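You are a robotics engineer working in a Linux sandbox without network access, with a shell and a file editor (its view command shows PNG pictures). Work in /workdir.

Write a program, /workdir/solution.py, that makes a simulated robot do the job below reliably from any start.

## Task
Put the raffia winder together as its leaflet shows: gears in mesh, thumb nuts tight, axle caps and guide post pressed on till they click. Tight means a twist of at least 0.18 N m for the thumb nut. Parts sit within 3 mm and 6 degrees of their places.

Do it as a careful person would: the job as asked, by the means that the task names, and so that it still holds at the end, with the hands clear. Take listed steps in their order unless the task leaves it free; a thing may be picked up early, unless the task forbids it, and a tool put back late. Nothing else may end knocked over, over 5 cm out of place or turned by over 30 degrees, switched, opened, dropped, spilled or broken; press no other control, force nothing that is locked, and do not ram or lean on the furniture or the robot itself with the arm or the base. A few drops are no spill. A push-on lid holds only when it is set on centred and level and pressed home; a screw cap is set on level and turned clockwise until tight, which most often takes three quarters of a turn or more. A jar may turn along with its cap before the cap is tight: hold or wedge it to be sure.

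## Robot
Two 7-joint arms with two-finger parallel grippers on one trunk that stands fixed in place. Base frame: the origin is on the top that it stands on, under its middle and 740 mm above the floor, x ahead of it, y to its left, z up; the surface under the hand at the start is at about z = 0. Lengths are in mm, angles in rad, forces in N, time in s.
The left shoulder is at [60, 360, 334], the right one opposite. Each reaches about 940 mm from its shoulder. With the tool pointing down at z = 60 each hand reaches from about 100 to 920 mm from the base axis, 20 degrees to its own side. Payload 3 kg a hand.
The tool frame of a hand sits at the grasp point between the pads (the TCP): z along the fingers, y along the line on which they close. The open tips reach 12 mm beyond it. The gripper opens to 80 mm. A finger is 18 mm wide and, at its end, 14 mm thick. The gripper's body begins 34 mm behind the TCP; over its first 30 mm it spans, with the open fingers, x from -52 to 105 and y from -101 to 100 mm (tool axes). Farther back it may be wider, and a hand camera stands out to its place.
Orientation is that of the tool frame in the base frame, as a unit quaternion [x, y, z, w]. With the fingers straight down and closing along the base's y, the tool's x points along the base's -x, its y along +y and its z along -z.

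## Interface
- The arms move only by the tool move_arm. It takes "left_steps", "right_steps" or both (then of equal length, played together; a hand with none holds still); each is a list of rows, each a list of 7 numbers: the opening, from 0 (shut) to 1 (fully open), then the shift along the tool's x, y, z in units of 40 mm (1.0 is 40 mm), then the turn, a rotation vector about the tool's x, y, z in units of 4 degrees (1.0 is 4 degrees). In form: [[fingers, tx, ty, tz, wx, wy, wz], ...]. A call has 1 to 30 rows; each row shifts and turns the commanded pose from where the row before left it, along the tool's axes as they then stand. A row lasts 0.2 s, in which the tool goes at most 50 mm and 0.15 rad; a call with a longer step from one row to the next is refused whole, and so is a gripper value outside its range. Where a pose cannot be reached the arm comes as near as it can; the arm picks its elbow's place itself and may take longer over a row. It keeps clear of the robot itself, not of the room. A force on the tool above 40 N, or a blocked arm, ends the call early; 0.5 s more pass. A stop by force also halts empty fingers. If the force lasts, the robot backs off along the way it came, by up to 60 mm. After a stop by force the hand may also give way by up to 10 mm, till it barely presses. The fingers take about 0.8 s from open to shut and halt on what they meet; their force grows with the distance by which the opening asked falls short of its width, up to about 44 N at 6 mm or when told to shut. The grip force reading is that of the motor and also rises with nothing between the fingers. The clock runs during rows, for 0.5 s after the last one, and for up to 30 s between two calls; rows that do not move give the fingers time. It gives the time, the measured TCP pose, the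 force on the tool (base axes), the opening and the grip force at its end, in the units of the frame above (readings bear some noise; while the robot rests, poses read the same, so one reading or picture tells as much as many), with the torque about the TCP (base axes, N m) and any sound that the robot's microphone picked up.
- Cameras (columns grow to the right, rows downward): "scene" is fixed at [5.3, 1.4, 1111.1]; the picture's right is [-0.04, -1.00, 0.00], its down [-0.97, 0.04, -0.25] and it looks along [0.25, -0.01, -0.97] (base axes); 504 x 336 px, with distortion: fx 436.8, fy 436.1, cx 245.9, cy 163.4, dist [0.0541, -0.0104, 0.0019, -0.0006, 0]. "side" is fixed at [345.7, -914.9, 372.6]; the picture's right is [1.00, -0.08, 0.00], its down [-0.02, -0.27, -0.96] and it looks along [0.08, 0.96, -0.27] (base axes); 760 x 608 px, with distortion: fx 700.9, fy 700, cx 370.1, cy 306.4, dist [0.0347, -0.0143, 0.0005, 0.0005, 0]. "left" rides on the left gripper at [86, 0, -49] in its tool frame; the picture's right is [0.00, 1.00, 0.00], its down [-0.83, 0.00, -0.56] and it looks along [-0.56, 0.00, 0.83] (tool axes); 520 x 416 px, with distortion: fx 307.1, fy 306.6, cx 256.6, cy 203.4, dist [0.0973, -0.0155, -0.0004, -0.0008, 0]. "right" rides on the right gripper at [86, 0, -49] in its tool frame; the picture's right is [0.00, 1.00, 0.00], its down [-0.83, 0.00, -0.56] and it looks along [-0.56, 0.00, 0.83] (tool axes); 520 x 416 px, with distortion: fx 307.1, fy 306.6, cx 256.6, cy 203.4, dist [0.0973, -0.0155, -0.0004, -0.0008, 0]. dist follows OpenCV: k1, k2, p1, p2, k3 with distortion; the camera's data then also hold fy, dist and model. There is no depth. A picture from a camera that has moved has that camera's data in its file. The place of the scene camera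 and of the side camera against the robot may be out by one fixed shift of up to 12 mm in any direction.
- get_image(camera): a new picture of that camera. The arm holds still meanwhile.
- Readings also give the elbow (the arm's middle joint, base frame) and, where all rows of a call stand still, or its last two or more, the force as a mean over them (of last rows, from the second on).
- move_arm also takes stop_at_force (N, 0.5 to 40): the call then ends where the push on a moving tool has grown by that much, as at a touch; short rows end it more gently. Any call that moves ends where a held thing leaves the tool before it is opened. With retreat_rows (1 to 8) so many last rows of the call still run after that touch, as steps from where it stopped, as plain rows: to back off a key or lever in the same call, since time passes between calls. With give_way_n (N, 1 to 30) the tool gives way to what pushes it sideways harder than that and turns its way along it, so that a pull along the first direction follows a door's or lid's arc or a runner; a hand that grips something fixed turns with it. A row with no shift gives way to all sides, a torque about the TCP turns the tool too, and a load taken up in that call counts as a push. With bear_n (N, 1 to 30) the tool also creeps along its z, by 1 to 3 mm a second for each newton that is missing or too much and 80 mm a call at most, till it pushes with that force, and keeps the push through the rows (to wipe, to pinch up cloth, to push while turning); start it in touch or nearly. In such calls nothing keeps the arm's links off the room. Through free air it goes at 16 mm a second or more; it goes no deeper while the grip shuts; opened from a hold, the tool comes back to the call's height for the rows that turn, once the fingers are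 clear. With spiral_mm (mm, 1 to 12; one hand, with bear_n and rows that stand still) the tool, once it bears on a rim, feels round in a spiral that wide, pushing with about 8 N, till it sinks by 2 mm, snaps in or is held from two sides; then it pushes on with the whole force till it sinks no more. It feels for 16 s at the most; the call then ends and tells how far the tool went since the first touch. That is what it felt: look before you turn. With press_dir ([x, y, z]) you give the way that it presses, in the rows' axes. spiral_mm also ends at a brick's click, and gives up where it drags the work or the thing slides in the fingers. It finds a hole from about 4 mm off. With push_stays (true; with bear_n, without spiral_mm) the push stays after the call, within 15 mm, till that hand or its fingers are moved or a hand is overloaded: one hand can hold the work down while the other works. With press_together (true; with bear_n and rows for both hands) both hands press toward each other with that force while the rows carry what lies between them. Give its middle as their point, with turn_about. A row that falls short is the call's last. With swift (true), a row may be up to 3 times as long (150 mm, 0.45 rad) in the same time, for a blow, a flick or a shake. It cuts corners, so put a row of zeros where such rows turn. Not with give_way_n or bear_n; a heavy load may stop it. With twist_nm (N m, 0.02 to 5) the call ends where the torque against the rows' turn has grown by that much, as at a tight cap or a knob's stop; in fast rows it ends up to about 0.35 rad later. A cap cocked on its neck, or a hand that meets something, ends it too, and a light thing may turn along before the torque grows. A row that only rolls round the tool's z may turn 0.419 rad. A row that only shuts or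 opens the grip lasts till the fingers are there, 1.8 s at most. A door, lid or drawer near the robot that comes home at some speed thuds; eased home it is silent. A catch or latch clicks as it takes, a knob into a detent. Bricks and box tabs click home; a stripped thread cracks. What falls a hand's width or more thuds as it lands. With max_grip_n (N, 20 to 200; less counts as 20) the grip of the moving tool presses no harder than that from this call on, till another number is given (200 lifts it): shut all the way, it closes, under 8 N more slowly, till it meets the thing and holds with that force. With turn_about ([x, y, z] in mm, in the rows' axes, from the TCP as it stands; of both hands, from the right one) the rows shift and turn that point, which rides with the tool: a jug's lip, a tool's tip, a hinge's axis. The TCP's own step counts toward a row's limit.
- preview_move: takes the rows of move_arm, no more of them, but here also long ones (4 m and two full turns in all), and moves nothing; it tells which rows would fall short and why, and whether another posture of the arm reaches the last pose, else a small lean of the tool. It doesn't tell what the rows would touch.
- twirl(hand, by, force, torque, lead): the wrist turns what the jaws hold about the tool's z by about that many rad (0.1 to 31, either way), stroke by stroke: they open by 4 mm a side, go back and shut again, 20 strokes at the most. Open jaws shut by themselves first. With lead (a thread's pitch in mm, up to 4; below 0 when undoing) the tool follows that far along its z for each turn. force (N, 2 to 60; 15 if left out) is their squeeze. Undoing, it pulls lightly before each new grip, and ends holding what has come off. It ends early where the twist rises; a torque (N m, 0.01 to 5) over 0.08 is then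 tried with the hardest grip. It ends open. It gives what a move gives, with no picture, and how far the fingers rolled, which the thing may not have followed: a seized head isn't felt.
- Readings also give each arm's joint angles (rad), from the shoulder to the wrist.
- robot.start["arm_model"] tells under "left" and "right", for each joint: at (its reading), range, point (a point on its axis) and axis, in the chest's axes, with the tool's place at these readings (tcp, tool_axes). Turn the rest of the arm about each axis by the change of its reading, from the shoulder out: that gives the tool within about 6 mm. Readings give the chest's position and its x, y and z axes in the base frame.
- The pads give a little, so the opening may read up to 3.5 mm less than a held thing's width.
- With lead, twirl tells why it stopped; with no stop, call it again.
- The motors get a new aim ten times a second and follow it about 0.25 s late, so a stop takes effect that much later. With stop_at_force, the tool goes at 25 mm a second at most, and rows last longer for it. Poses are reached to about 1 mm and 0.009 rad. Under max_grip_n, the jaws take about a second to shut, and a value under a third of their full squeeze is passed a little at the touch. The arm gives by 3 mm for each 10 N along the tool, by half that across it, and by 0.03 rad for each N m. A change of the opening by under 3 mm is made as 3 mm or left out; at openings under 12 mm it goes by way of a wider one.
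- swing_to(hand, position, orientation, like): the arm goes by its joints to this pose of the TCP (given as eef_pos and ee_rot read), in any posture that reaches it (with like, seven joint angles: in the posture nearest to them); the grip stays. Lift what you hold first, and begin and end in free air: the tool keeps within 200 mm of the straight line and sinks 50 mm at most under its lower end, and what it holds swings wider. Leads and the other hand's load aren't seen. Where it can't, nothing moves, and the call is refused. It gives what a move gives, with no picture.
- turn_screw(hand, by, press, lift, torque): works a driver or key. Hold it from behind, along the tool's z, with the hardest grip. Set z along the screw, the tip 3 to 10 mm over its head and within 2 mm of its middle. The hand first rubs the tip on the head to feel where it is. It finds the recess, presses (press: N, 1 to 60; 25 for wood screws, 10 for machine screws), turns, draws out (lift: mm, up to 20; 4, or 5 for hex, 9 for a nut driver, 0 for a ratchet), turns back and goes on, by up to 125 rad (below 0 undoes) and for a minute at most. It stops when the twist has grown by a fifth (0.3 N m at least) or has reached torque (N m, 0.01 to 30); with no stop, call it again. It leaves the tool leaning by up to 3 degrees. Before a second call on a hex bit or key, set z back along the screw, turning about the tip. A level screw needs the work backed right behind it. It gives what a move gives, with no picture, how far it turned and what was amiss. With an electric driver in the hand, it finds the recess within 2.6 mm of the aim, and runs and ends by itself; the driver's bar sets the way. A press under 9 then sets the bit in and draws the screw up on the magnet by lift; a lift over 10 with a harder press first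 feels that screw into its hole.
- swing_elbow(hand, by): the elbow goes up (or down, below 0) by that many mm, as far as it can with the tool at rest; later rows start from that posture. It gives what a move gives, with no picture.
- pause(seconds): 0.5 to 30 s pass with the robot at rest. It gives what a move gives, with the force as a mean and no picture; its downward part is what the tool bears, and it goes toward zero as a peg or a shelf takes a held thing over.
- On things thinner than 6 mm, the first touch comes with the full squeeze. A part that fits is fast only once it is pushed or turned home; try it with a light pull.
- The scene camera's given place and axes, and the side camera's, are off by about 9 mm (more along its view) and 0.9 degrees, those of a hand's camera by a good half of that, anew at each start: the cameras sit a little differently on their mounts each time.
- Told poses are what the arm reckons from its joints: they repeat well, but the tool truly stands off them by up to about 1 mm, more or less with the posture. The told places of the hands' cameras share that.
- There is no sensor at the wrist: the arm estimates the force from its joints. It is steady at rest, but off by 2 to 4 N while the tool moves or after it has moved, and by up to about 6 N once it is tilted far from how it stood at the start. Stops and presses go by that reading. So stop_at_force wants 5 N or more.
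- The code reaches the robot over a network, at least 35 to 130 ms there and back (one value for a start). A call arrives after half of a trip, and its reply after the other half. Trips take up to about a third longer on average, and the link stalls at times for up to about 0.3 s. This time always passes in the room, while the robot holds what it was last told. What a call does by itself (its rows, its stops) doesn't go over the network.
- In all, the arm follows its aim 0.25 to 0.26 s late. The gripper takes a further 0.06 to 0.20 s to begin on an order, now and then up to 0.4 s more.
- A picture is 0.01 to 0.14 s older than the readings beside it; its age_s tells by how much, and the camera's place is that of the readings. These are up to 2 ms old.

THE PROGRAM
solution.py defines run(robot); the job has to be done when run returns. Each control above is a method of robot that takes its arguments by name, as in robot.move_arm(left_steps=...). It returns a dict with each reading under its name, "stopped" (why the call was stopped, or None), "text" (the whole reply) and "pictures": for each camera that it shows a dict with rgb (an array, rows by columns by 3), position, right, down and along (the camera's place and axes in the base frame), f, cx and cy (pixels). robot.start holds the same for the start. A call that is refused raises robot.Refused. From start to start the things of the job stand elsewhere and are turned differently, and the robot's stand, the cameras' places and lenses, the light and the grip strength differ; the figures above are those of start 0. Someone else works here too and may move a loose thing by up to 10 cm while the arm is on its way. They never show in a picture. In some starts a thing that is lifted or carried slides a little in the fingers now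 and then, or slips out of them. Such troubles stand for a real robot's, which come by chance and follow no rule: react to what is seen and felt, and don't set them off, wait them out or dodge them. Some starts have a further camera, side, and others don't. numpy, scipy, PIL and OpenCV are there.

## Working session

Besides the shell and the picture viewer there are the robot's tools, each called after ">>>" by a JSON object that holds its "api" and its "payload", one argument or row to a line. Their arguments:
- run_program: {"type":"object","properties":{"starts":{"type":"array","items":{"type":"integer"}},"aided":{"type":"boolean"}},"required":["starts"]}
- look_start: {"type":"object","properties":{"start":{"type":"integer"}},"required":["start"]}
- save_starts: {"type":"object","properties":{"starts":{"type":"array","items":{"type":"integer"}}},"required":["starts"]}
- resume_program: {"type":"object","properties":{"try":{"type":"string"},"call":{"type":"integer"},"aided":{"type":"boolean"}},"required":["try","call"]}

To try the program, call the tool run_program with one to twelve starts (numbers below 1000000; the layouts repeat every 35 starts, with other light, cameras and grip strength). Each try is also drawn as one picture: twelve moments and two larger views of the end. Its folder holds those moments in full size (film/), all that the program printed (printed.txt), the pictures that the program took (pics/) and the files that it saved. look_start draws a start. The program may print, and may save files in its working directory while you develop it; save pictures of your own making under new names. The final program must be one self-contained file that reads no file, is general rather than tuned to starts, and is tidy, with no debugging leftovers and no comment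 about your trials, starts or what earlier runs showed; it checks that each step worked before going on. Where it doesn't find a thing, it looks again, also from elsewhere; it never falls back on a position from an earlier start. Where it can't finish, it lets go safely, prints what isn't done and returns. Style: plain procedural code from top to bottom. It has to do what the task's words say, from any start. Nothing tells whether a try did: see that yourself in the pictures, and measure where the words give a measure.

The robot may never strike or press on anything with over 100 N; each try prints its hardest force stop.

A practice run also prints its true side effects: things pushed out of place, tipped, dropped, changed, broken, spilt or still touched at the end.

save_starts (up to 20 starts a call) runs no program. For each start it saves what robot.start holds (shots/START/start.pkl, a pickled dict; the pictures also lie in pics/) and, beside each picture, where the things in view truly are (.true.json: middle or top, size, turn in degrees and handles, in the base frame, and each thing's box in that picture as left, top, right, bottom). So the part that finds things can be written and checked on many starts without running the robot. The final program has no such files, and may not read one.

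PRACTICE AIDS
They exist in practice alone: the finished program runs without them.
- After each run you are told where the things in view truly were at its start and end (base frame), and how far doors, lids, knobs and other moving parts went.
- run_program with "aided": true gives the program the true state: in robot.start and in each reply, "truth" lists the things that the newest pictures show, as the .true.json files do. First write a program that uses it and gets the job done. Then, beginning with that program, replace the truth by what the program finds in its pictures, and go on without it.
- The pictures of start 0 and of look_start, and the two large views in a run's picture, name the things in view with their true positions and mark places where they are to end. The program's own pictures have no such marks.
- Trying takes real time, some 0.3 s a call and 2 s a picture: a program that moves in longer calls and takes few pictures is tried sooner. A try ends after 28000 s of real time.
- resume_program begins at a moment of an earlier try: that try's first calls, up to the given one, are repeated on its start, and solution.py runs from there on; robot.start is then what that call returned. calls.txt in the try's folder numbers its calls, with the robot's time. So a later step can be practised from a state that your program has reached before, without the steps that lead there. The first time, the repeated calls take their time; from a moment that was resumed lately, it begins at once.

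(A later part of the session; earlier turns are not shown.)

```bash
cd /workdir && ls && wc -l src/* && cat src/a_head.py src/b_vision.py
```

```text
__pycache__
ba0.py
ba1.py
cams.pkl
cams24.pkl
cmp.py
dev.py
ds.pkl
ds1.py
ds2.py
ds_39.pkl
ds_64.pkl
ed.py
evf.py
ex.py
ex2.py
extra.py
extra_drop.py
extra_lay.py
fing.pkl
fing.py
fing2.py
fix24.pkl
hard.py
kin.py
leaflets.pkl
lf.py
lib0.py
mech.py
mk.py
mk.sh
mont.py
obs.py
pics
pr.sh
q.py
q2.py
reach.py
rs.py
runs
sh.py
shots
sim.py
solution.py
src
st.py
st2.py
start0
t.py
t1.py
t2.py
tv.py
v
v1.py
v2.py
v3.py
v4.py
v5.py
vis0.py
vis1.py
  320 src/a_head.py
  251 src/b_vision.py
  191 src/c_detect.py
  296 src/d_motion.py
  129 src/e_map.py
  318 src/f_parts.py
  275 src/g_steps.py
 1780 total
"""Puts the raffia winder together in the order of its leaflet.

The base is found in the scene picture, and each hand camera is calibrated on it. The hand cameras
then find the loose parts by their outlines and colours. Every part is looked at again before it is
gripped, in the fingers before it is fitted, and in its place afterwards.

Lengths are in mm and angles in degrees. A pose is a pair of a position and a rotation matrix. The
kit's frame lies on the table under the middle of the base, x toward the leaflet, y along the base.
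"""
import functools
import itertools

import cv2
import numpy as np
from scipy.spatial.distance import cdist
from scipy.spatial.transform import Rotation

# ---------------------------------------------------------------------------------------- the kit

WOODEN_PIN, POST_HOLE, NEAR_STUD, TALL_AXLE, SHORT_AXLE, MEDIUM_AXLE, FAR_STUD = 148, 98, 52, -2, -41, -95, -158
PINS = {WOODEN_PIN: (5.4, 78), NEAR_STUD: (2.9, 63), TALL_AXLE: (4, 138), SHORT_AXLE: (4, 45),
        MEDIUM_AXLE: (4, 83), FAR_STUD: (2.9, 63)}  # place along the base: radius, top
GUARD_REST, POST_STAND, WALL = (115, 0, 12), (100, 190, 0), (390, 0, 0)

# rounds: (x, y, bottom, top, radius); blocks: (bottom, top, half length, half width);
# rings: (x, y, z, radius), edges that hide nothing; sideways: rings that show only when the part lies;
# socket: (z, half side) of a square hole;
# teeth: their number; period: the smallest turn after which the thing looks the same;
# hold: (width, height of the fingertips) for the grip; lies: the tilts at which it may rest after a fall.
SHAPES = {
    'base': dict(blocks=[(0, 18, 42, 185)], rounds=[(0, y, 18, top - 3, r) for y, (r, top) in PINS.items()],
                 rings=[(0, POST_HOLE, 18, 5)] + [(x, y, 18.3, 3.5) for x in (-32, 32) for y in (-176, 176)]),
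    'wall': dict(blocks=[(0, 700, 1, 1000)]),
    'stand': dict(blocks=[(0, 16, 20, 20)]),
    'rest': dict(blocks=[(0, 12, 26, 5)]),
    'tie': dict(blocks=[(0, 4, 5, 75)]),
    'mast': dict(rounds=[(0, 0, 0, 85, 50)] + [(-0.2 * z, 0, 104 + z, 144 + z, 20) for z in range(0, 480, 40)],
                 blocks=[(84, 104, 76, 28)]),
    'pedestal': dict(rounds=[(0, 0, 0, 140, 72), (0, 0, 140, 640, 62), (-50, 0, 0, 90, 90)]),
    'guard': dict(blocks=[(0, 5, 22, 120)], period=360, hold=(44, 1),
                  rings=[(0, 105, 5, 3.2), (0, 51, 5, 11.5), (0, -42, 5, 11.5), (0, -105, 5, 3.2)]),
    'post': dict(rounds=[(0, 0, 18, 73, 8), (0, 0, 73, 76, 10.9), (0, 0, 88, 94, 11)], hold=(22, 76)),
    'large gear': dict(teeth=20, rounds=[(0, 0, 9.4, 24.4, 10.3)], blocks=[(24.4, 37.8, 7.05, 7.05)],
                       rings=[(0, 0, 39.7, 4.1), (0, 0, 0, 4.2)], period=90, hold=(20.6, 14), lies=(131, 180)),
    'middle gear': dict(teeth=16, rounds=[(0, 0, 9.4, 16.8, 10.4)], rings=[(0, 0, 16.8, 4.2), (0, 0, 0, 4.2)],
                        period=22.5, hold=(20.6, 10.9), lies=(180,)),
    'small gear': dict(teeth=10, rounds=[(0, 0, 9.4, 24.4, 10.3)], blocks=[(24.4, 37.8, 7.05, 7.05)],
                       rings=[(0, 0, 39.7, 4.1), (0, 0, 0, 4.2)], period=180, hold=(20.6, 14), lies=(109,)),
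    'wheel': dict(rounds=[(0, 0, 0, 9.8, 35.9), (27.1, 0, 9.8, 38, 6.7)], socket=(9.8, 7.23),
                  period=360, hold=(72, 2), lies=(-153,)),
    'flange': dict(rounds=[(0, 0, 0, 4, 27.9), (0, 0, 4, 15.9, 10.8)], rings=[(0, 0, z, 4.35) for z in (0, 15.9)],
                   hold=(21.6, 6), lies=(180,)),
    'spool': dict(rounds=[(0, 0, 5, 45, 25.2)], rings=[(0, 0, 49, 22.4), (0, 0, 49.8, 7.2), (0, 0, 0, 7.2)],
                  hold=(51, 30), lies=(90,)),
    'reel': dict(rounds=[(0, 0, 0, 4.6, 28), (0, 0, 4.6, 50.2, 14)], rings=[(0, 0, 52.5, 12.2), (0, 0, 52.5, 4.3)],
                 hold=(28, 44), lies=(107, 180)),
    'core': dict(rounds=[(0, 0, 0, 47.5, 17.75)], rings=[(0, 0, z, 14.4) for z in (0, 47.5)], hold=(36, 38),
                 lies=(90,)),
    'pillar': dict(rounds=[(0, 0, 0, 27.9, 8.9)], rings=[(0, 0, z, 3.35) for z in (0, 27.9)], hold=(18, 12),
                   lies=(90,)),
    'cap': dict(rounds=[(0, 0, 0, 15.7, 9.1)], rings=[(0, 0, 0, 4)], sideways=[(0, 0, 12, 9.1), (0, 0, 19, 4.5)],
                hold=(18.2, 2.5), lies=(90, 150, 180)),
    'bush': dict(rounds=[(0, 0, 0, 9.3, 9.3)], rings=[(0, 0, z, 4.25) for z in (0, 9.3)], hold=(18.6, 1.7),
                 lies=(90,)),
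    'nut': dict(rounds=[(0, 0, 4, 13.6, 12.6), (0, 0, 0, 4, 6.8)], rings=[(0, 0, z, 3.1) for z in (0, 13.6)],
                hold=(25.5, 2), lies=(90, 180)),
}
LOOSE = {'large gear': 1, 'middle gear': 1, 'small gear': 1, 'wheel': 1, 'flange': 1, 'spool': 1, 'reel': 1,
         'core': 1, 'pillar': 2, 'cap': 2, 'bush': 3, 'nut': 2}
# Hue and least saturation against the table's colour; the grey parts have limits of lightness instead.
HUES = {'large gear': (-2, 0.3), 'cap': (-2, 0.3), 'flange': (-45, 0.3), 'core': (-63, 0.08), 'bush': (-78, 0.3),
        'middle gear': (-85, 0.3), 'spool': (-119, 0.3), 'wheel': (-145, 0.3), 'small gear': (122, 0.3)}
GREYS = {'pillar': (-3, -0.2), 'nut': (-0.7, 3), 'reel': (-0.6, 3)}
SOFT, PRESSED, EITHER_WAY_UP = ('core', 'spool'), ('cap', 'post'), ('bush', 'pillar', 'core', 'spool')
FLAT_TOPS = {'base': 18, 'guard': 5, 'large gear': 9.4, 'wheel': 9.8}
TIGHT = 0.3  # N m, the twist that a thumb nut is given
DOUBTFUL, SURE = 0.4, 0.5  # scores of a sighting
CELL = 1.25  # of a map of the table
LEAFLET_SLOPE = np.array([0.48, 0, 0.877])

# -------------------------------------------------------------------------------------- the robot

HANDS = ('left', 'right')
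SIDE = {'left': 1, 'right': -1}
SHOULDER = {hand: np.array([60, 360.0 * SIDE[hand], 334]) for hand in HANDS}
CAMERA_PLACE, CAMERA_LOOK = np.array([86, 0, -49.0]), np.array([-0.56, 0, 0.83])
SPANS = 215, 705  # least and greatest distance of the wrist from the shoulder
WRIST_MIDDLE, WRIST_RANGE = -45, 150  # the left tool's yaw from its bearing; the right one is mirrored
UP = np.array([0, 0, 1.0])
TIPS = 12.3
PALM_ROOM = 28  # how far a pin may stand up between the fingers, from the TCP
ALL_TILTS = (-28, -15, 0, 12, 25, 35, 45, 53)
END_TILTS = (-28, -20, 45, 55, 62, 70)  # for leaving a fallen part
ONLY_SLID = 12  # a part that lies farther off the fingers' middle is not lifted
GOOD_PLAN = 6

# Boxes in the tool frame, (x from, x to, y from, y to, front end in z); all reach back to the wrist.
# The fingers' y counts from the pad's face.
FINGER_BOXES = np.array([[-9, 9, 0, 15, TIPS], [-10, 10, 8, 17, -3], [-10, 10, 8, 20, -6], [-11, 11, 8, 25, -11],
                         [-11, 11, 8, 30, -18]])
# The ends of the edges that a finger shows to the hand's camera.
FINGER_EDGES = [((8.3, 1.5, 10), (8.5, 13.3, 10.1)), ((8.8, 9.3, 9), (8.9, 9.3, -4.5)),
                ((8.8, 14.3, 7.5), (8.8, 14.3, -4.5)), ((7.5, 7.9, -5.9), (-7.5, 7.9, -5.9)),
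                ((-8.7, 1, -5.4), (-8.7, 7.5, -5.5)), ((-8.7, 0, 0.5), (-8.7, 0, -4.5))]
BODY_BOXES = np.array([[-21, 21, -94, 94, -34], [-21, 21, -102, 102, -44], [-53, -21, -17, 17, -45],
                       [21, 40, -6, 6, -83], [40, 56, -6, 6, -77], [56, 72, -6, 6, -70], [72, 108, -15, 15, -44],
                       [-26, 26, -102, 102, -90], [-45, 45, -45, 45, -100], [-70, 70, -70, 70, -125]], float)

state = {}


class Trouble(Exception):
    """A step cannot be finished."""


class Slip(Trouble):
    """A part has left the fingers."""


# --------------------------------------------------------------------------------------- geometry

def unit(v):
    return v / np.maximum(np.linalg.norm(v, axis=-1, keepdims=True), 1e-9)


def wrap(angle, period=360):
    return (angle + period / 2) % period - period / 2


def turn(x=0, y=0, z=0):
    """The rotation matrix of a rotation vector."""
    return cv2.Rodrigues(np.radians([x, y, z]).astype(float))[0]


def turn_vector(rotation):
    return np.degrees(Rotation.from_matrix(rotation).as_rotvec())


def yaw_of(rotation):
    return np.degrees(np.arctan2(rotation[1, 0] - rotation[0, 1], rotation[0, 0] + rotation[1, 1]))


def placed(pose, points):
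    return np.asarray(points, float) @ pose[1].T + pose[0]


def local(pose, points):
    return (np.asarray(points, float) - pose[0]) @ pose[1]


def compose(outer, inner):
    return placed(outer, inner[0]), outer[1] @ inner[1]


def inverse(pose):
    return -pose[0] @ pose[1], pose[1].T


def upright(position, yaw=0):
    return np.array(position, float), turn(z=yaw)


def shifted(pose, shift):
    return pose[0] + shift, pose[1]


def mesh(*axes):
    """All combinations of the values along the axes, one to a row."""
    return np.stack(np.meshgrid(*axes, indexing='ij'), -1).reshape(-1, len(axes)).astype(float)


def ring(x, y, z, radius, count=28):
    """Points on a level circle, and the directions of the circle there."""
    angles = (np.arange(count) + 0.5) * 2 * np.pi / count
    out = np.stack([np.cos(angles), np.sin(angles), 0 * angles], 1)
    return [x, y, z] + radius * out, np.cross(UP, out)


def line(start, end, count):
    start, end = np.array(start, float), np.array(end, float)
    share = (np.arange(count)[:, None] + 0.5) / count
    return start + share * (end - start), np.tile(unit(end - start), (count, 1))


def rectangle(z, half_x, half_y):
    corners = [(half_x, half_y, z), (-half_x, half_y, z), (-half_x, -half_y, z), (half_x, -half_y, z)]
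    counts = [int(4 + half / 5) for half in (half_x, half_y, half_x, half_y)]
    return [line(corners[i], corners[(i + 1) % 4], counts[i]) for i in range(4)]


def join(pieces):
    return np.vstack([piece[0] for piece in pieces]), np.vstack([piece[1] for piece in pieces])


def tooth_outline(teeth, z):
    pitch = 1.5 * teeth
    flank = [(pitch - 3.6, 2.3), (pitch, 2.2), (pitch + 2.7, 0.96)]
    tooth = [(r, -half / r) for r, half in flank] + [(r, half / r) for r, half in flank[::-1]]
    corners = np.array([[r * np.cos(a + k * 2 * np.pi / teeth), r * np.sin(a + k * 2 * np.pi / teeth), z]
                        for k in range(teeth) for r, a in tooth])
    following = np.roll(corners, -1, 0)
    return (corners + following) / 2, unit(following - corners)


def solids(kind, teeth_by=2.7):
    """The cylinders of a thing; a gear's disc reaches that far beyond its pitch circle."""
    shape = SHAPES[kind]
    disc = [(0, 0, 0, 9.4, 1.5 * shape['teeth'] + teeth_by)] if 'teeth' in shape else []
    return disc + shape.get('rounds', [])


@functools.cache
def radius_of(kind):
    return max([np.hypot(x, y) + r for x, y, _, _, r in solids(kind)]
               + [np.hypot(*block[2:]) for block in SHAPES[kind].get('blocks', [])])


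@functools.cache
def height_of(kind):
    shape = SHAPES[kind]
    return max([solid[3] for solid in solids(kind)] + [mark[2] for mark in shape.get('rings', []) + shape.get('sideways', [])]
               + [block[1] for block in shape.get('blocks', [])])


def middle_of(kind, pose):
    return placed(pose, [0, 0, height_of(kind) / 2])


def bottom_of(kind, pose):
    """The height of a part's lowest point."""
    up = pose[1][2]
    ends = [up @ [x, y, z] - r * np.hypot(*up[:2]) for x, y, *span, r in solids(kind) for z in span]
    ends += [up[2] * z - np.abs(up[:2]) @ block[2:] for block in SHAPES[kind].get('blocks', []) for z in block[:2]]
    return pose[0][2] + min(0, up[2] * height_of(kind), *ends)


def lean_of(kind, pose):
    """By how much a part would have to be turned to stand the right way up."""
    rise = abs(pose[1][2, 2]) if kind in EITHER_WAY_UP else pose[1][2, 2]
    return np.degrees(np.arccos(np.clip(rise, -1, 1)))


def resting(kind, place, axes):
    """The pose of a part that is turned so and lies on a level surface, its middle over the place."""
    pose = place - axes[:, 2] * height_of(kind) / 2, axes
    return shifted(pose, UP * (place[2] - bottom_of(kind, pose)))


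def beside(kind, pose, points):
    """How far the points lie beside a thing, seen from above."""
    if kind in ('base', 'guard'):
        beyond = np.abs(local(pose, points)[..., :2]) - SHAPES[kind]['blocks'][0][2:]
        return np.linalg.norm(np.maximum(beyond, 0), axis=-1)
    reach = np.hypot(radius_of(kind), np.hypot(*pose[1][2, :2]) * height_of(kind) / 2)
    return np.maximum(np.linalg.norm((points - middle_of(kind, pose))[..., :2], axis=-1) - reach, 0)


def behind_box(points, eye, low, high):
    """Which points a box hides from the eye."""
    ray = eye - points
    ray[np.abs(ray) < 1e-9] = 1e-9
    a, b = (low - points) / ray, (high - points) / ray
    return np.maximum(np.minimum(a, b).max(1), 0) < np.minimum(np.maximum(a, b).min(1), 1)


def behind_shape(kind, points, eye, grow=-0.3):
    """Which points a thing hides from the eye, all in the thing's own frame."""
    hidden = np.zeros(len(points), bool)
    ray = eye - points
    rise = np.where(np.abs(ray[:, 2]) < 1e-9, 1e-9, ray[:, 2])
    for x, y, bottom, top, radius in solids(kind, 2.7 if grow > 0 else -3.6):
        a, b = (bottom - grow - points[:, 2]) / rise, (top - 0.3 - points[:, 2]) / rise
        enter, leave = np.maximum(np.minimum(a, b), 0), np.minimum(np.maximum(a, b), 1)
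        out = points[:, :2] - [x, y]
        nearest = np.clip(-(out * ray[:, :2]).sum(1) / ((ray[:, :2] ** 2).sum(1) + 1e-9), enter, leave)
        hidden |= (enter < leave) & (np.hypot(*(out + nearest[:, None] * ray[:, :2]).T) < radius + grow)
    for bottom, top, half_x, half_y in SHAPES[kind].get('blocks', []):
        hidden |= behind_box(points, eye, np.array([-half_x, -half_y, bottom]) - grow,
                             np.array([half_x + grow, half_y + grow, top - 0.3]))
    return hidden


def stripes(kind, eye):
    """Points on the round sides that face the eye. The shading there runs along the axis."""
    _, _, bottom, top, radius = solids(kind)[0]
    angles = np.arctan2(eye[1], eye[0]) + np.linspace(-0.9, 0.9, 9)
    feet = radius * np.stack([np.cos(angles), np.sin(angles), 0 * angles], 1)
    return join([line(foot + (bottom + 1.5) * UP, foot + (top - 1.5) * UP, 3) for foot in feet])


def outline(kind, eye, lying=False):
    """Points and directions of the edges that a thing shows to the eye, in its own frame."""
    if kind == 'leaflet':
        rows = [line(s * LEAFLET_SLOPE + [0, -200, 3], s * LEAFLET_SLOPE + [0, 200, 3], 30) for s in (0, 98, 186, 303)]
        columns = [line([0, y, 3], 270 * LEAFLET_SLOPE + [0, y, 3], 20) for y in (-207.5, -40, 119, 207.5)]
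< truncated lines 365-370 >
..., top, radius)]
        toward = eye[:2] - [x, y]
        spread = np.arccos(min(radius / max(np.linalg.norm(toward), 1e-9), 1))
        for angle in np.arctan2(toward[1], toward[0]) + np.array([-spread, spread]):
            foot = [x + radius * np.cos(angle), y + radius * np.sin(angle)]
            pieces.append(line([*foot, bottom], [*foot, top], int(min(1 + (top - bottom) / 3, 10))))
    for bottom, top, half_x, half_y in shape.get('blocks', []):
        pieces += rectangle(top, half_x, half_y)
    if 'socket' in shape:
        pieces += rectangle(*shape['socket'], shape['socket'][1])
    if 'teeth' in shape:
        for z, facing in ((9.4, eye[2] > 9.4), (0, eye[2] < 0)):
            points, directions = tooth_outline(shape['teeth'], z)
            shown = facing | ((np.cross(directions, UP) * unit((eye - points) * [1, 1, 0])).sum(1) > 0.6)
            pieces.append((points[shown], directions[shown]))
    points, directions = join(pieces)
    end_on = np.abs((directions * unit(eye - points))[:, :2].sum(1)) > 0.85
    shown = ~behind_shape(kind, points, eye) & ~end_on
    return points[shown], directions[shown]


# --------------------------------------------------------------------------------------- pictures

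def make_view(picture, tool=None, opening=80):
    """A picture with its camera's data, its edges, and the hand that took it."""
    rgb = picture['rgb'].astype(np.float32)
    tones = cv2.GaussianBlur(16 * np.sqrt(rgb + 8), (0, 0), 0.7)
    logs = np.log(cv2.GaussianBlur(rgb, (0, 0), 1.0) + 6)
    tints = np.dstack([logs[..., 0] - logs[..., 1], logs[..., 2] - logs[..., 1], logs.mean(2)])
    tints -= np.median(tints[(np.hypot(tints[..., 0], tints[..., 1]) < 0.35) & (tints[..., 2] > 4)], 0)
    axes = Rotation.from_matrix(np.array([picture['right'], picture['down'], picture['along']]).T).as_matrix()
    told = np.array(picture['position'], float), axes
    lens = picture['f'], picture.get('fy', picture['f']), picture['cx'], picture['cy'], *picture['dist']
    return dict(tones=tones, grain=cv2.GaussianBlur(grain(tones), (0, 0), 1.0), tints=tints, told=told, camera=told,
                lens=lens, tool=tool, opening=opening)


def grain(tones):
    """The direction of the edges at each pixel, as a doubled angle whose length tells how distinct it is."""
    across, down = (cv2.Sobel(tones, cv2.CV_32F, *order, scale=1 / 8) for order in ((1, 0), (0, 1)))
    a, b, c = (across * across).mean(2), (down * down).mean(2), (across * down).mean(2)
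    return np.dstack([a - b, 2 * c]) / (a + b + 4)[..., None]


def corrected(view, fix):
    """The view with its camera shifted and turned on its mount."""
    return dict(view, camera=compose(view['told'], (fix[:3], turn(*fix[3:6]))))


def project(view, points):
    seen = local(view['camera'], points)
    f, fy, cx, cy, k1, k2, p1, p2, k3 = view['lens']
    depth = np.maximum(seen[..., 2], 1e-3)
    x, y = np.clip(seen[..., 0] / depth, -1.3, 1.3), np.clip(seen[..., 1] / depth, -1.3, 1.3)
    r2 = x * x + y * y
    bulge = 1 + r2 * (k1 + r2 * (k2 + r2 * k3))
    return np.stack([f * (x * bulge + 2 * p1 * x * y + p2 * (r2 + 2 * x * x)) + cx,
                     fy * (y * bulge + p1 * (r2 + 2 * y * y) + 2 * p2 * x * y) + cy], -1)


def sample(image, pixels, mode=cv2.INTER_LINEAR):
    """The image's values at a table of pixels."""
    values = cv2.remap(image, pixels.astype(np.float32), None, mode, borderMode=cv2.BORDER_REPLICATE)
    return values.reshape(*pixels.shape[:2], -1)


def in_frame(view, pixels, margin=3):
    size = np.array(view['tones'].shape[1::-1])
    return ((pixels > margin) & (pixels < size - 1 - margin)).all(-1)


def in_sight(view, points, others=(), margin=1):
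    """Which points lie in the picture, hidden neither by the fingers nor by the other things."""
    eye = view['camera'][0]
    shown = in_frame(view, project(view, points))
    if view['tool']:
        for mirror in ([1, 1, 1], [1, -1, 1]):
            pad = [0, view['opening'] / 2, 0]
            seen, origin = (local(view['tool'], p) * mirror - pad for p in (points, eye))
            for x0, x1, y0, y1, front in FINGER_BOXES:
                shown &= ~behind_box(seen, origin, np.array([x0, y0, -40]) - margin, np.array([x1, y1, front]) + margin)
    for other in others:
        seen, origin = local(other['pose'], points), local(other['pose'], eye)
        if other['kind'] == 'leaflet':
            slab = upright([0, 0, 0])[0], turn(y=np.degrees(np.arcsin(LEAFLET_SLOPE[0])))
            shown &= ~behind_box(local(slab, seen), local(slab, origin), [-5, -215, 0], [30, 215, 310])
        else:
            shown &= ~behind_shape(other['kind'], seen, origin, margin)
    return shown


def edges_in(view, kind, pose, others=(), shading=False):
    """The edges of a thing that the view should show, in its own frame, and their share of all its edges."""
    eye, lying = local(pose, view['camera'][0]), bool(kind in LOOSE and abs(pose[1][2, 2]) < 0.95)
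    points, directions = outline(kind, eye, lying)
    if shading and lying and np.hypot(*eye[:2]) > 0.6 * abs(eye[2]):
        points, directions = join([(points, directions), stripes(kind, eye)])
    shown = in_sight(view, placed(pose, points), others)
    return points[shown], directions[shown], shown.mean()


def edge_match(view, points, directions):
    """For rows of points: how well the picture's edges run along the given directions, up to 1."""
    pixels = project(view, points)
    along = unit(project(view, points + 0.2 * directions) - pixels)
    found = sample(view['grain'], pixels)
    match = found[..., 0] * (along[..., 1] ** 2 - along[..., 0] ** 2) - 2 * found[..., 1] * along.prod(-1)
    return (match * in_frame(view, pixels)).mean(-1)


def edge_gaps(view, points, directions, reach):
    """For each point: its pixel, the normal there, how far along it the picture's edge lies, and a weight."""
    pixels = project(view, points)
    along = unit(project(view, points + 0.2 * directions) - pixels)
    normals = along[:, ::-1] * [1, -1]
    steps = np.arange(-reach - 1, reach + 1.01, 0.5)
    cuts = pixels[:, None] + steps[:, None] * normals[:, None]
    profile = sum(sample(view['tones'], cuts + k * along[:, None], cv2.INTER_CUBIC) for k in (-1, 0, 1)) / 3
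    slope = np.sqrt(((profile[:, 2:] - profile[:, :-2]) ** 2).mean(2))
    steps, before, middle, after = steps[2:-2], slope[:, :-2], slope[:, 1:-1], slope[:, 2:]
    peaks = (middle >= after) & (middle > before)
    best = np.argmax(peaks * np.sqrt(middle) * np.exp(-(steps / reach) ** 2), 1)
    a, b, c = (values[np.arange(len(points)), best] for values in (before, middle, after))
    gaps = steps[best] + 0.25 * np.clip((a - c) / np.minimum(a - 2 * b + c, -1e-6), -1, 1)
    return pixels, normals, gaps, 4 * peaks.any(1) * b * b / (b * b + 16) / (1 + (gaps / (0.35 * reach)) ** 2)


def nudged(pose, change, frame=np.eye(3)):
    """The pose shifted and turned in place, along and about the axes of the frame."""
    return pose[0] + frame @ change[:3], turn(*(frame @ change[3:])) @ pose[1]


def search_pose(views, kind, pose, shifts, yaws=(0,), others=()):
    """The best of the shifted and turned poses, with its match."""
    best = pose, -1
    for yaw in yaws:
        trial = pose[0], pose[1] @ turn(z=yaw)
        total, weight = np.zeros(len(shifts)), 1e-9
        for view in views:
            points, directions, share = edges_in(view, kind, trial, others, shading=True)
            if len(points) >= 8:
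                total += share * edge_match(view, placed(trial, points) + shifts[:, None], directions @ trial[1].T)
                weight += share
        if total.max() / weight > best[1]:
            best = shifted(trial, shifts[total.argmax()]), total.max() / weight
    return best


def fit_pose(views, kind, pose, freedom, others=(), frame=np.eye(3), reaches=(3, 2.5, 2, 2)):
    """Draws a thing's outline onto the edges in the views; freedom tells how far it may shift and turn."""
    change, stiffness = np.zeros(6), 1 / np.maximum(freedom, 1e-3) ** 2
    for reach in reaches:
        normal, pull = np.diag(stiffness), -stiffness * change
        trial = nudged(pose, change, frame)
        for view in views:
            points, directions, _ = edges_in(view, kind, trial, others)
            if len(points) < 8:
                continue
            pixels, normals, gaps, weights = edge_gaps(view, placed(trial, points), directions @ trial[1].T, reach)
            slopes = np.stack([((project(view, placed(nudged(trial, step, frame), points)) - pixels) * normals).sum(1)
                               for step in 0.01 * np.eye(6)], 1) / 0.01
            normal += slopes.T @ (slopes * weights[:, None])
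            pull += slopes.T @ (weights * gaps)
        change += np.linalg.solve(normal, pull)
    return search_pose(views, kind, nudged(pose, change, frame), np.zeros((1, 3)), others=others)


def flatten(view, image, xs, ys, z):
    """The image as it lies on a level plane, rows along x and columns along y, and where it is known."""
    pixels = project(view, mesh(xs, ys, [z]).reshape(len(xs), len(ys), 3))
    return sample(image, pixels), in_frame(view, pixels)


# ------------------------------------------------------------- the base, the cameras, the leaflet

def woodiness(view):
    warmth = view['tints'][..., 0] - view['tints'][..., 1]
    return np.clip((warmth - np.percentile(warmth, 25) - 0.3) / 0.3, 0, 1).astype(np.float32)


def find_base(views, middle, reach, yaws, cell=4):
    """The pose and match of the wooden bar of the base's size that stands out best."""
    steps = np.arange(-reach - 220, reach + 221, cell)
    xs, ys = middle[0] + steps, middle[1] + steps
    flats = [flatten(view, woodiness(view), xs, ys, 12) for view in views]
    wood = sum(flat[..., 0] * known for flat, known in flats) / np.maximum(sum(known for _, known in flats), 1)
    offsets = mesh(*[np.arange(-220, 221, cell)] * 2, [0])
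    best = None, -1
    for yaw in yaws:
        beyond = (np.abs(offsets @ turn(z=yaw))[:, :2] - [43, 186]).max(1)
        bar, border = np.clip(0.5 - beyond / cell, 0, 1), np.clip(0.5 - (np.abs(beyond - 12) - 12) / cell, 0, 1)
        pattern = (bar / bar.sum() - border / border.sum()).reshape(int(len(offsets) ** 0.5), -1)
        match = cv2.matchTemplate(wood.astype(np.float32), pattern.astype(np.float32), cv2.TM_CCORR)
        if match.max() > best[1]:
            row, column = np.unravel_index(match.argmax(), match.shape)
            best = upright([xs[row] + 220, ys[column] + 220, 0], yaw), match.max()
    return best


def softened(view, blur):
    return dict(view, grain=cv2.GaussianBlur(view['grain'], (0, 0), blur))


def on_fingers(view, lines):
    """Points and directions along the given lines of both fingers, in the base frame."""
    points, directions = join([line(*ends, 8) for ends in lines])
    points = points + [0, view['opening'] / 2, 0]
    points, directions = join([(points, directions), (points * [1, -1, 1], directions * [1, -1, 1])])
    return placed(view['tool'], points), directions @ view['tool'][1].T


def camera_shift(views):
    """Roughly how far a hand's camera is shifted on its mount, by the edges, dark pads and light backs of the fingers."""
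    view = softened(dict(views[0], grain=np.mean([view['grain'] for view in views], 0)), 1.5)
    light = np.mean([view['tints'][..., 2] for view in views], 0)
    points, directions = on_fingers(view, FINGER_EDGES)
    pad, back = (on_fingers(view, [((8.8, y, 8), (8.8, y, 0))])[0] for y in (7, 11.8))
    layers, matches = [mesh(range(-18, 19), range(-18, 19), [depth]) for depth in range(-24, 25)], []
    for shifts in layers:
        shifts = (shifts @ view['told'][1].T)[:, None]
        contrast = sample(light, project(view, back - shifts)) - sample(light, project(view, pad - shifts))
        matches.append(edge_match(view, points - shifts, directions) + np.clip(contrast, -0.5, 0.5).mean((1, 2)))
    return np.vstack(layers)[np.argmax(matches)]


def calibrate(views, kit):
    """How a hand's camera sits on its mount and where that hand finds the kit, with the outline's match."""
    spread = np.array([6, 6, 9, 0.6, 0.6, 0.6, 8, 8, 2])
    values = np.append(camera_shift(views), np.zeros(6))
    kit, _ = search_pose([softened(corrected(view, values), 2) for view in views], 'base', kit,
                         mesh(range(-24, 25, 2), range(-24, 25, 2), [0]), np.arange(-4, 4.1, 0.5))

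    def kit_at(guess):
        return nudged(kit, np.array([guess[6], guess[7], 0, 0, 0, guess[8]]))

    def equations(view, points_at, directions, reach, shown):
        pixels, normals, gaps, weights = edge_gaps(corrected(view, values), points_at(values), directions, reach)
        slopes = np.stack([((project(corrected(view, guess), points_at(guess)) - pixels) * normals).sum(1)
                           for guess in values + 0.01 * np.eye(9)], 1) / 0.01
        return slopes.T @ (slopes * (weights * shown)[:, None]), slopes.T @ (weights * shown * gaps)

    for reach in (6, 6, 5, 4, 3, 3, 2, 2):
        normal, pull, pose = np.diag(1 / spread ** 2), -values / spread ** 2, kit_at(values)
        for view in views:
            seen = corrected(view, values)
            eye = local(pose, seen['camera'][0])
            guard = outline('guard', eye - GUARD_REST)
            points, directions = join([outline('base', eye), (guard[0] + GUARD_REST, guard[1])])
            own, own_pull = equations(view, lambda guess: placed(kit_at(guess), points), directions @ pose[1].T,
                                      reach, in_sight(seen, placed(pose, points), margin=3))
            points, directions = on_fingers(view, FINGER_EDGES)
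            fingers, fingers_pull = equations(view, lambda guess: points, directions, reach,
                                              in_frame(view, project(seen, points)) / len(views))
            # Each view's told pose has a small error of its own, which is eliminated here.
            share = own[:, :6] @ np.linalg.inv(own[:6, :6] + np.diag(1 / np.repeat([0.5, 0.08], 3) ** 2))
            normal += own - share @ own[:6] + fingers
            pull += own_pull - share @ own_pull[:6] + fingers_pull
        values += np.linalg.solve(normal, pull)
    match = search_pose([corrected(view, values) for view in views], 'base', kit_at(values), np.zeros((1, 3)))[1]
    return values[:6], kit_at(values), match


def find_leaflet(views, kit):
    """The pose of the leaflet behind the base, by its edges and the lines between its pictures."""
    pose = compose(kit, upright([170, 0, 0]))
    blurred = [softened(view, 1.5) for view in views]
    pose, _ = search_pose(blurred, 'leaflet', pose, mesh(range(-36, 40, 3), range(-75, 76, 3), [0]) @ kit[1].T,
                          np.arange(-6, 6.1, 1))
    pose, _ = search_pose(views, 'leaflet', pose, mesh(range(-3, 4), range(-3, 4), [0]), np.arange(-1, 1.1, 0.25))
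    return shifted(pose, kit[1][:, 0] * max(0, GUARD_REST[0] + 43 - local(kit, pose[0])[0]))
```

```bash
cd /workdir && cat src/c_detect.py
```

```text
# -------------------------------------------------------------------------------- the loose parts

def likeness(kind, tints):
    """How much each colour is that of the part, from 0 to 1."""
    saturation = np.hypot(tints[..., 0], tints[..., 1])
    if kind in GREYS:
        darkest, lightest = GREYS[kind]
        within = np.minimum(tints[..., 2] - darkest, lightest - tints[..., 2])
        return np.clip(3 - saturation / 0.12, 0, 1) * np.clip(0.5 + within / 0.2, 0, 1)
    hue, least = HUES[kind]
    off = np.abs(wrap(np.degrees(np.arctan2(tints[..., 1], tints[..., 0])) - hue))
    pale = np.clip(3.5 - saturation / 0.14, 0, 1) if kind == 'core' else 1
    return np.clip(2 * saturation / least - 1, 0, 1) * np.clip(2 - off / (12 + 1.2 / least), 0, 1) * pale


def colour_match(view, kind, pose, others):
    _, _, bottom, top, radius = solids(kind, -3.6)[0]
    points = np.vstack([ring(0, 0, z, r)[0] for z, r in
                        ((top, radius - 1.8), ((bottom + top) / 2, radius), (bottom, radius - 1.8))])
    points = placed(pose, points[~behind_shape(kind, points, local(pose, view['camera'][0]))])
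    points = points[in_sight(view, points, others)]
    return likeness(kind, sample(view['tints'], project(view, points)[None])).mean() if len(points) else 0


def table_map(view):
    """The view laid flat on the table: the places of its cells, their edges and colours, and which it shows."""
    eye, axes = view['camera']
    corners = mesh([-0.85, 0.85], [-0.68, 0.68], [1]) @ axes.T
    corners = eye + corners * eye[2] / np.maximum(-corners[:, 2:], 0.6)
    xs, ys = (np.arange(corners[:, i].min(), corners[:, i].max(), CELL) for i in (0, 1))
    tones, known = flatten(view, view['tones'], xs, ys, 0)
    return dict(places=mesh(xs, ys, [0]).reshape(len(xs), len(ys), 3), edges=grain(tones) * known[..., None],
                tints=flatten(view, view['tints'], xs, ys, 0)[0], known=known)


def peaks_of(response, table, least):
    """The places of the table at which a response peaks, the strongest first."""
    peaks = (response == cv2.dilate(response, np.ones((11, 11)))) & (response > least)
    return table['places'][peaks][np.argsort(-response[peaks])]


def on_ray(eye, point, height):
    """The point at a height that the eye sees in the direction of the given one."""
    return eye + (point - eye) * (eye[2] - height) / (eye[2] - point[2])


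def standing_hints(view, table, kind):
    """Poses at which the view shows a circle or a patch of colour that could be the top of a standing part."""
    eye, (_, _, _, top, radius) = view['camera'][0], solids(kind, -2)[0]
    scale = eye[2] / (eye[2] - top)
    if not 1 < scale < 2.5:
        return []
    size = int((radius + 8) * scale / CELL)
    dx, dy = np.mgrid[-size:size + 1, -size:size + 1] * CELL / scale
    out, angle = np.hypot(dx, dy), np.arctan2(dx, dy)
    face = ((out < radius) & (out > 0.8 * radius - 3)).astype(np.float32)
    colour = (likeness(kind, table['tints']) * table['known']).astype(np.float32)
    if 'teeth' in SHAPES[kind]:
        around = ((out > radius + 5) & (out < radius + 8)).astype(np.float32)
        response = cv2.filter2D(colour, -1, face / face.sum() - around / around.sum())
    else:
        radii = [radius] + [mark[3] for mark in SHAPES[kind].get('rings', []) if mark[2] == top]
        rims = sum(np.exp(-((out - r) * scale / CELL) ** 2) for r in radii)
        response = sum(cv2.filter2D(table['edges'][..., i], -1, rims / rims.sum() * wave(2 * angle))
                       for i, wave in enumerate((np.cos, np.sin)))
        response = response * np.minimum(0.3 + cv2.filter2D(colour, -1, face / face.sum()), 1)
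    return [upright(on_ray(eye, place, top) * [1, 1, 0]) for place in peaks_of(response, table, 0.25)[:LOOSE[kind] + 5]]


def level_at(place, things):
    """The height of the table at a place, or of the flat thing that covers it there."""
    return max([0] + [thing['pose'][0][2] + FLAT_TOPS[thing['kind']] for thing in things
                      if thing['kind'] in FLAT_TOPS and not beside(thing['kind'], thing['pose'], place)])


def fallen_hints(view, table, kind, others):
    """Poses, on the table or on a flat thing, at which the view shows a spot of a part's size and colour."""
    size = max(radius_of(kind), height_of(kind) / 2) / CELL
    colour = likeness(kind, table['tints']) * table['known']
    spots = np.dstack([colour, np.linalg.norm(table['edges'], axis=2)]).astype(np.float32)
    inner, outer = (cv2.GaussianBlur(spots, (0, 0), size * spread) for spread in (0.7, 1.8))
    levels = {0} | {thing['pose'][0][2] + FLAT_TOPS[thing['kind']] for thing in others if thing['kind'] in FLAT_TOPS}
    for peak in peaks_of((inner - outer).sum(2) * inner.prod(2) ** 0.5, table, 0.02):
        for level in levels:
            place = on_ray(view['camera'][0], peak, level + height_of(kind) / 2)
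            if level_at(place, others) == level:
                yield upright([*place[:2], level])


def yaw_trials(kind):
    if 'period' not in SHAPES[kind]:
        return [0]
    return np.arange(0, SHAPES[kind]['period'], 90 / SHAPES[kind].get('teeth', 12))


def best_fit(view, kind, poses, others, reach):
    """A part's best pose near one of the given ones, and how sure the view makes it, from 0 to about 0.8.

    The outline of a part on its side must not fit as well a little way off, as it would along any straight edge.
    """
    steps = np.linspace(-reach, reach, 7 if np.linalg.norm(view['camera'][0] - poses[0][0]) > 65 * reach else 13)
    pose, _ = max((search_pose([view], kind, pose, mesh(steps, steps, [0]), others=others) for pose in poses),
                  key=lambda found: found[1])
    pose, match = fit_pose([view], kind, pose, np.array([3, 3, 0.2, 0, 0, 5 * (len(poses) > 1)]), others)
    if abs(pose[1][2, 2]) < 0.98:
        farther = ring(0, 0, 0, max(height_of(kind), 1.5 * radius_of(kind)), 120)[0]
        match = min(match, 4 * (match - search_pose([view], kind, pose, farther, others=others)[1]))
    share = edges_in(view, kind, pose, others)[2]
    colour = colour_match(view, kind, pose, others)
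    bonus = 0.1 + 1.2 / SHAPES[kind]['teeth'] if 'teeth' in SHAPES[kind] else 0
    return pose, (match + bonus) * min(1, 0.25 + 1.25 * colour) * min(1, share / 0.8)


def examine(view, kind, pose, others):
    """A part's best pose near the given one, and its score.

    Once a part of its kind has fallen, all attitudes are tried; the one that accounts for most edges counts.
    """
    if kind not in state['fallen']:
        return best_fit(view, kind, [(pose[0], pose[1] @ turn(z=yaw)) for yaw in yaw_trials(kind)], others, 4)
    level, found = bottom_of(kind, pose), []
    for tilt in (0, *SHAPES[kind]['lies']):
        height = middle_of(kind, resting(kind, level * UP, turn(y=tilt)))[2]
        place = np.append(on_ray(view['camera'][0], middle_of(kind, pose), height)[:2], level)
        yaws = range(0, 360, 10) if tilt % 180 else yaw_trials(kind)
        poses = [resting(kind, place, turn(z=yaw) @ turn(y=tilt)) for yaw in yaws]
        found.append(best_fit(view, kind, poses, others, 3 + radius_of(kind) / 3))
    return max(found, key=lambda fit: (fit[1] - 0.3) * len(edges_in(view, kind, fit[0], others)[0]) ** 0.7)


def explained(thing, other):
    """Whether the other thing takes up this thing's room, hid its middle when it was seen, or was taken for it."""
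    kind, pose = thing['kind'], thing['pose']
    middle = placed(pose, [[0, 0, solids(kind)[0][3] - 1]]) if lean_of(kind, pose) < 10 else middle_of(kind, pose)[None]
    if other['kind'] in LOOSE and beside(other['kind'], other['pose'], middle)[0] < radius_of(kind) - 7 \
            and abs(bottom_of(other['kind'], other['pose']) - bottom_of(kind, pose)) < 8:
        return True
    if other['kind'] == kind:
        middle += 60 * unit(middle - thing['eye'])
    return other['kind'] != 'leaflet' and behind_shape(other['kind'], local(other['pose'], middle),
                                                       local(other['pose'], thing['eye']), 2)[0]


def merit(thing):
    """Ranks rival sightings: clear, large and near ones come first."""
    return thing['score'] + radius_of(thing['kind']) / 60 - np.linalg.norm(thing['eye'] - thing['pose'][0]) / 1500


def without_rivals(things):
    kept = []
    for thing in sorted(things, key=merit, reverse=True):
        if not any(explained(thing, other) for other in kept):
            kept.append(thing)
    return kept


def sightings(view, kinds, others):
    """The parts of these kinds that a view may show, apart from the other things."""
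    table, found = table_map(view), []
    for kind in kinds:
        poses = standing_hints(view, table, kind)
        if kind in state['fallen']:
            poses += fallen_hints(view, table, kind, others)
        things = (dict(kind=kind, pose=pose, eye=view['camera'][0]) for pose in poses)
        things = (thing for thing in things if colour_match(view, kind, thing['pose'], others) > 0.25
                  and not any(explained(thing, other) for other in others))
        for thing in itertools.islice(things, 24):
            thing['pose'], thing['score'] = examine(view, kind, thing['pose'], others)
            found += [thing] * bool(thing['score'] > DOUBTFUL)
    return found


def find_guard(view, near):
    """The guard's best pose round a place, level or not, and its outline's match."""
    blurred, shifts = softened(view, 2), mesh(range(-120, 121, 5), range(-120, 121, 5), [0])
    found = [search_pose([blurred], 'guard', upright(near + level * UP), shifts, range(yaw, yaw + 30, 3))
             for level in (5, 45) for yaw in range(0, 180, 30)]
    poses = [(pose[0], pose[1] @ turn(z=yaw)) for pose, _ in found for yaw in (0, 180)]
    freedom, reaches = np.array([9, 9, 25, 12, 12, 3]), (9, 9, 7, 7, 5, 5, 4, 3, 2, 2)
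    return max((fit_pose([view], 'guard', pose, freedom, reaches=reaches) for pose in poses), key=lambda fit: fit[1])


def fixtures(kit, leaflet):
    """The things that stand still: the kit's base and holders, the leaflet, and the robot's feet."""
    things = [('base', kit), ('stand', compose(kit, upright(POST_STAND))), ('leaflet', leaflet),
              ('wall', compose(kit, upright(WALL))), ('mast', upright([0, 0, 0]))]
    things += [('rest' if y else 'tie', compose(kit, upright([GUARD_REST[0], y, 0]))) for y in (-80, 0, 80)]
    things += [('pedestal', upright([*SHOULDER[hand][:2], 0], 0)) for hand in HANDS]
    return [dict(kind=kind, pose=pose) for kind, pose in things]
```

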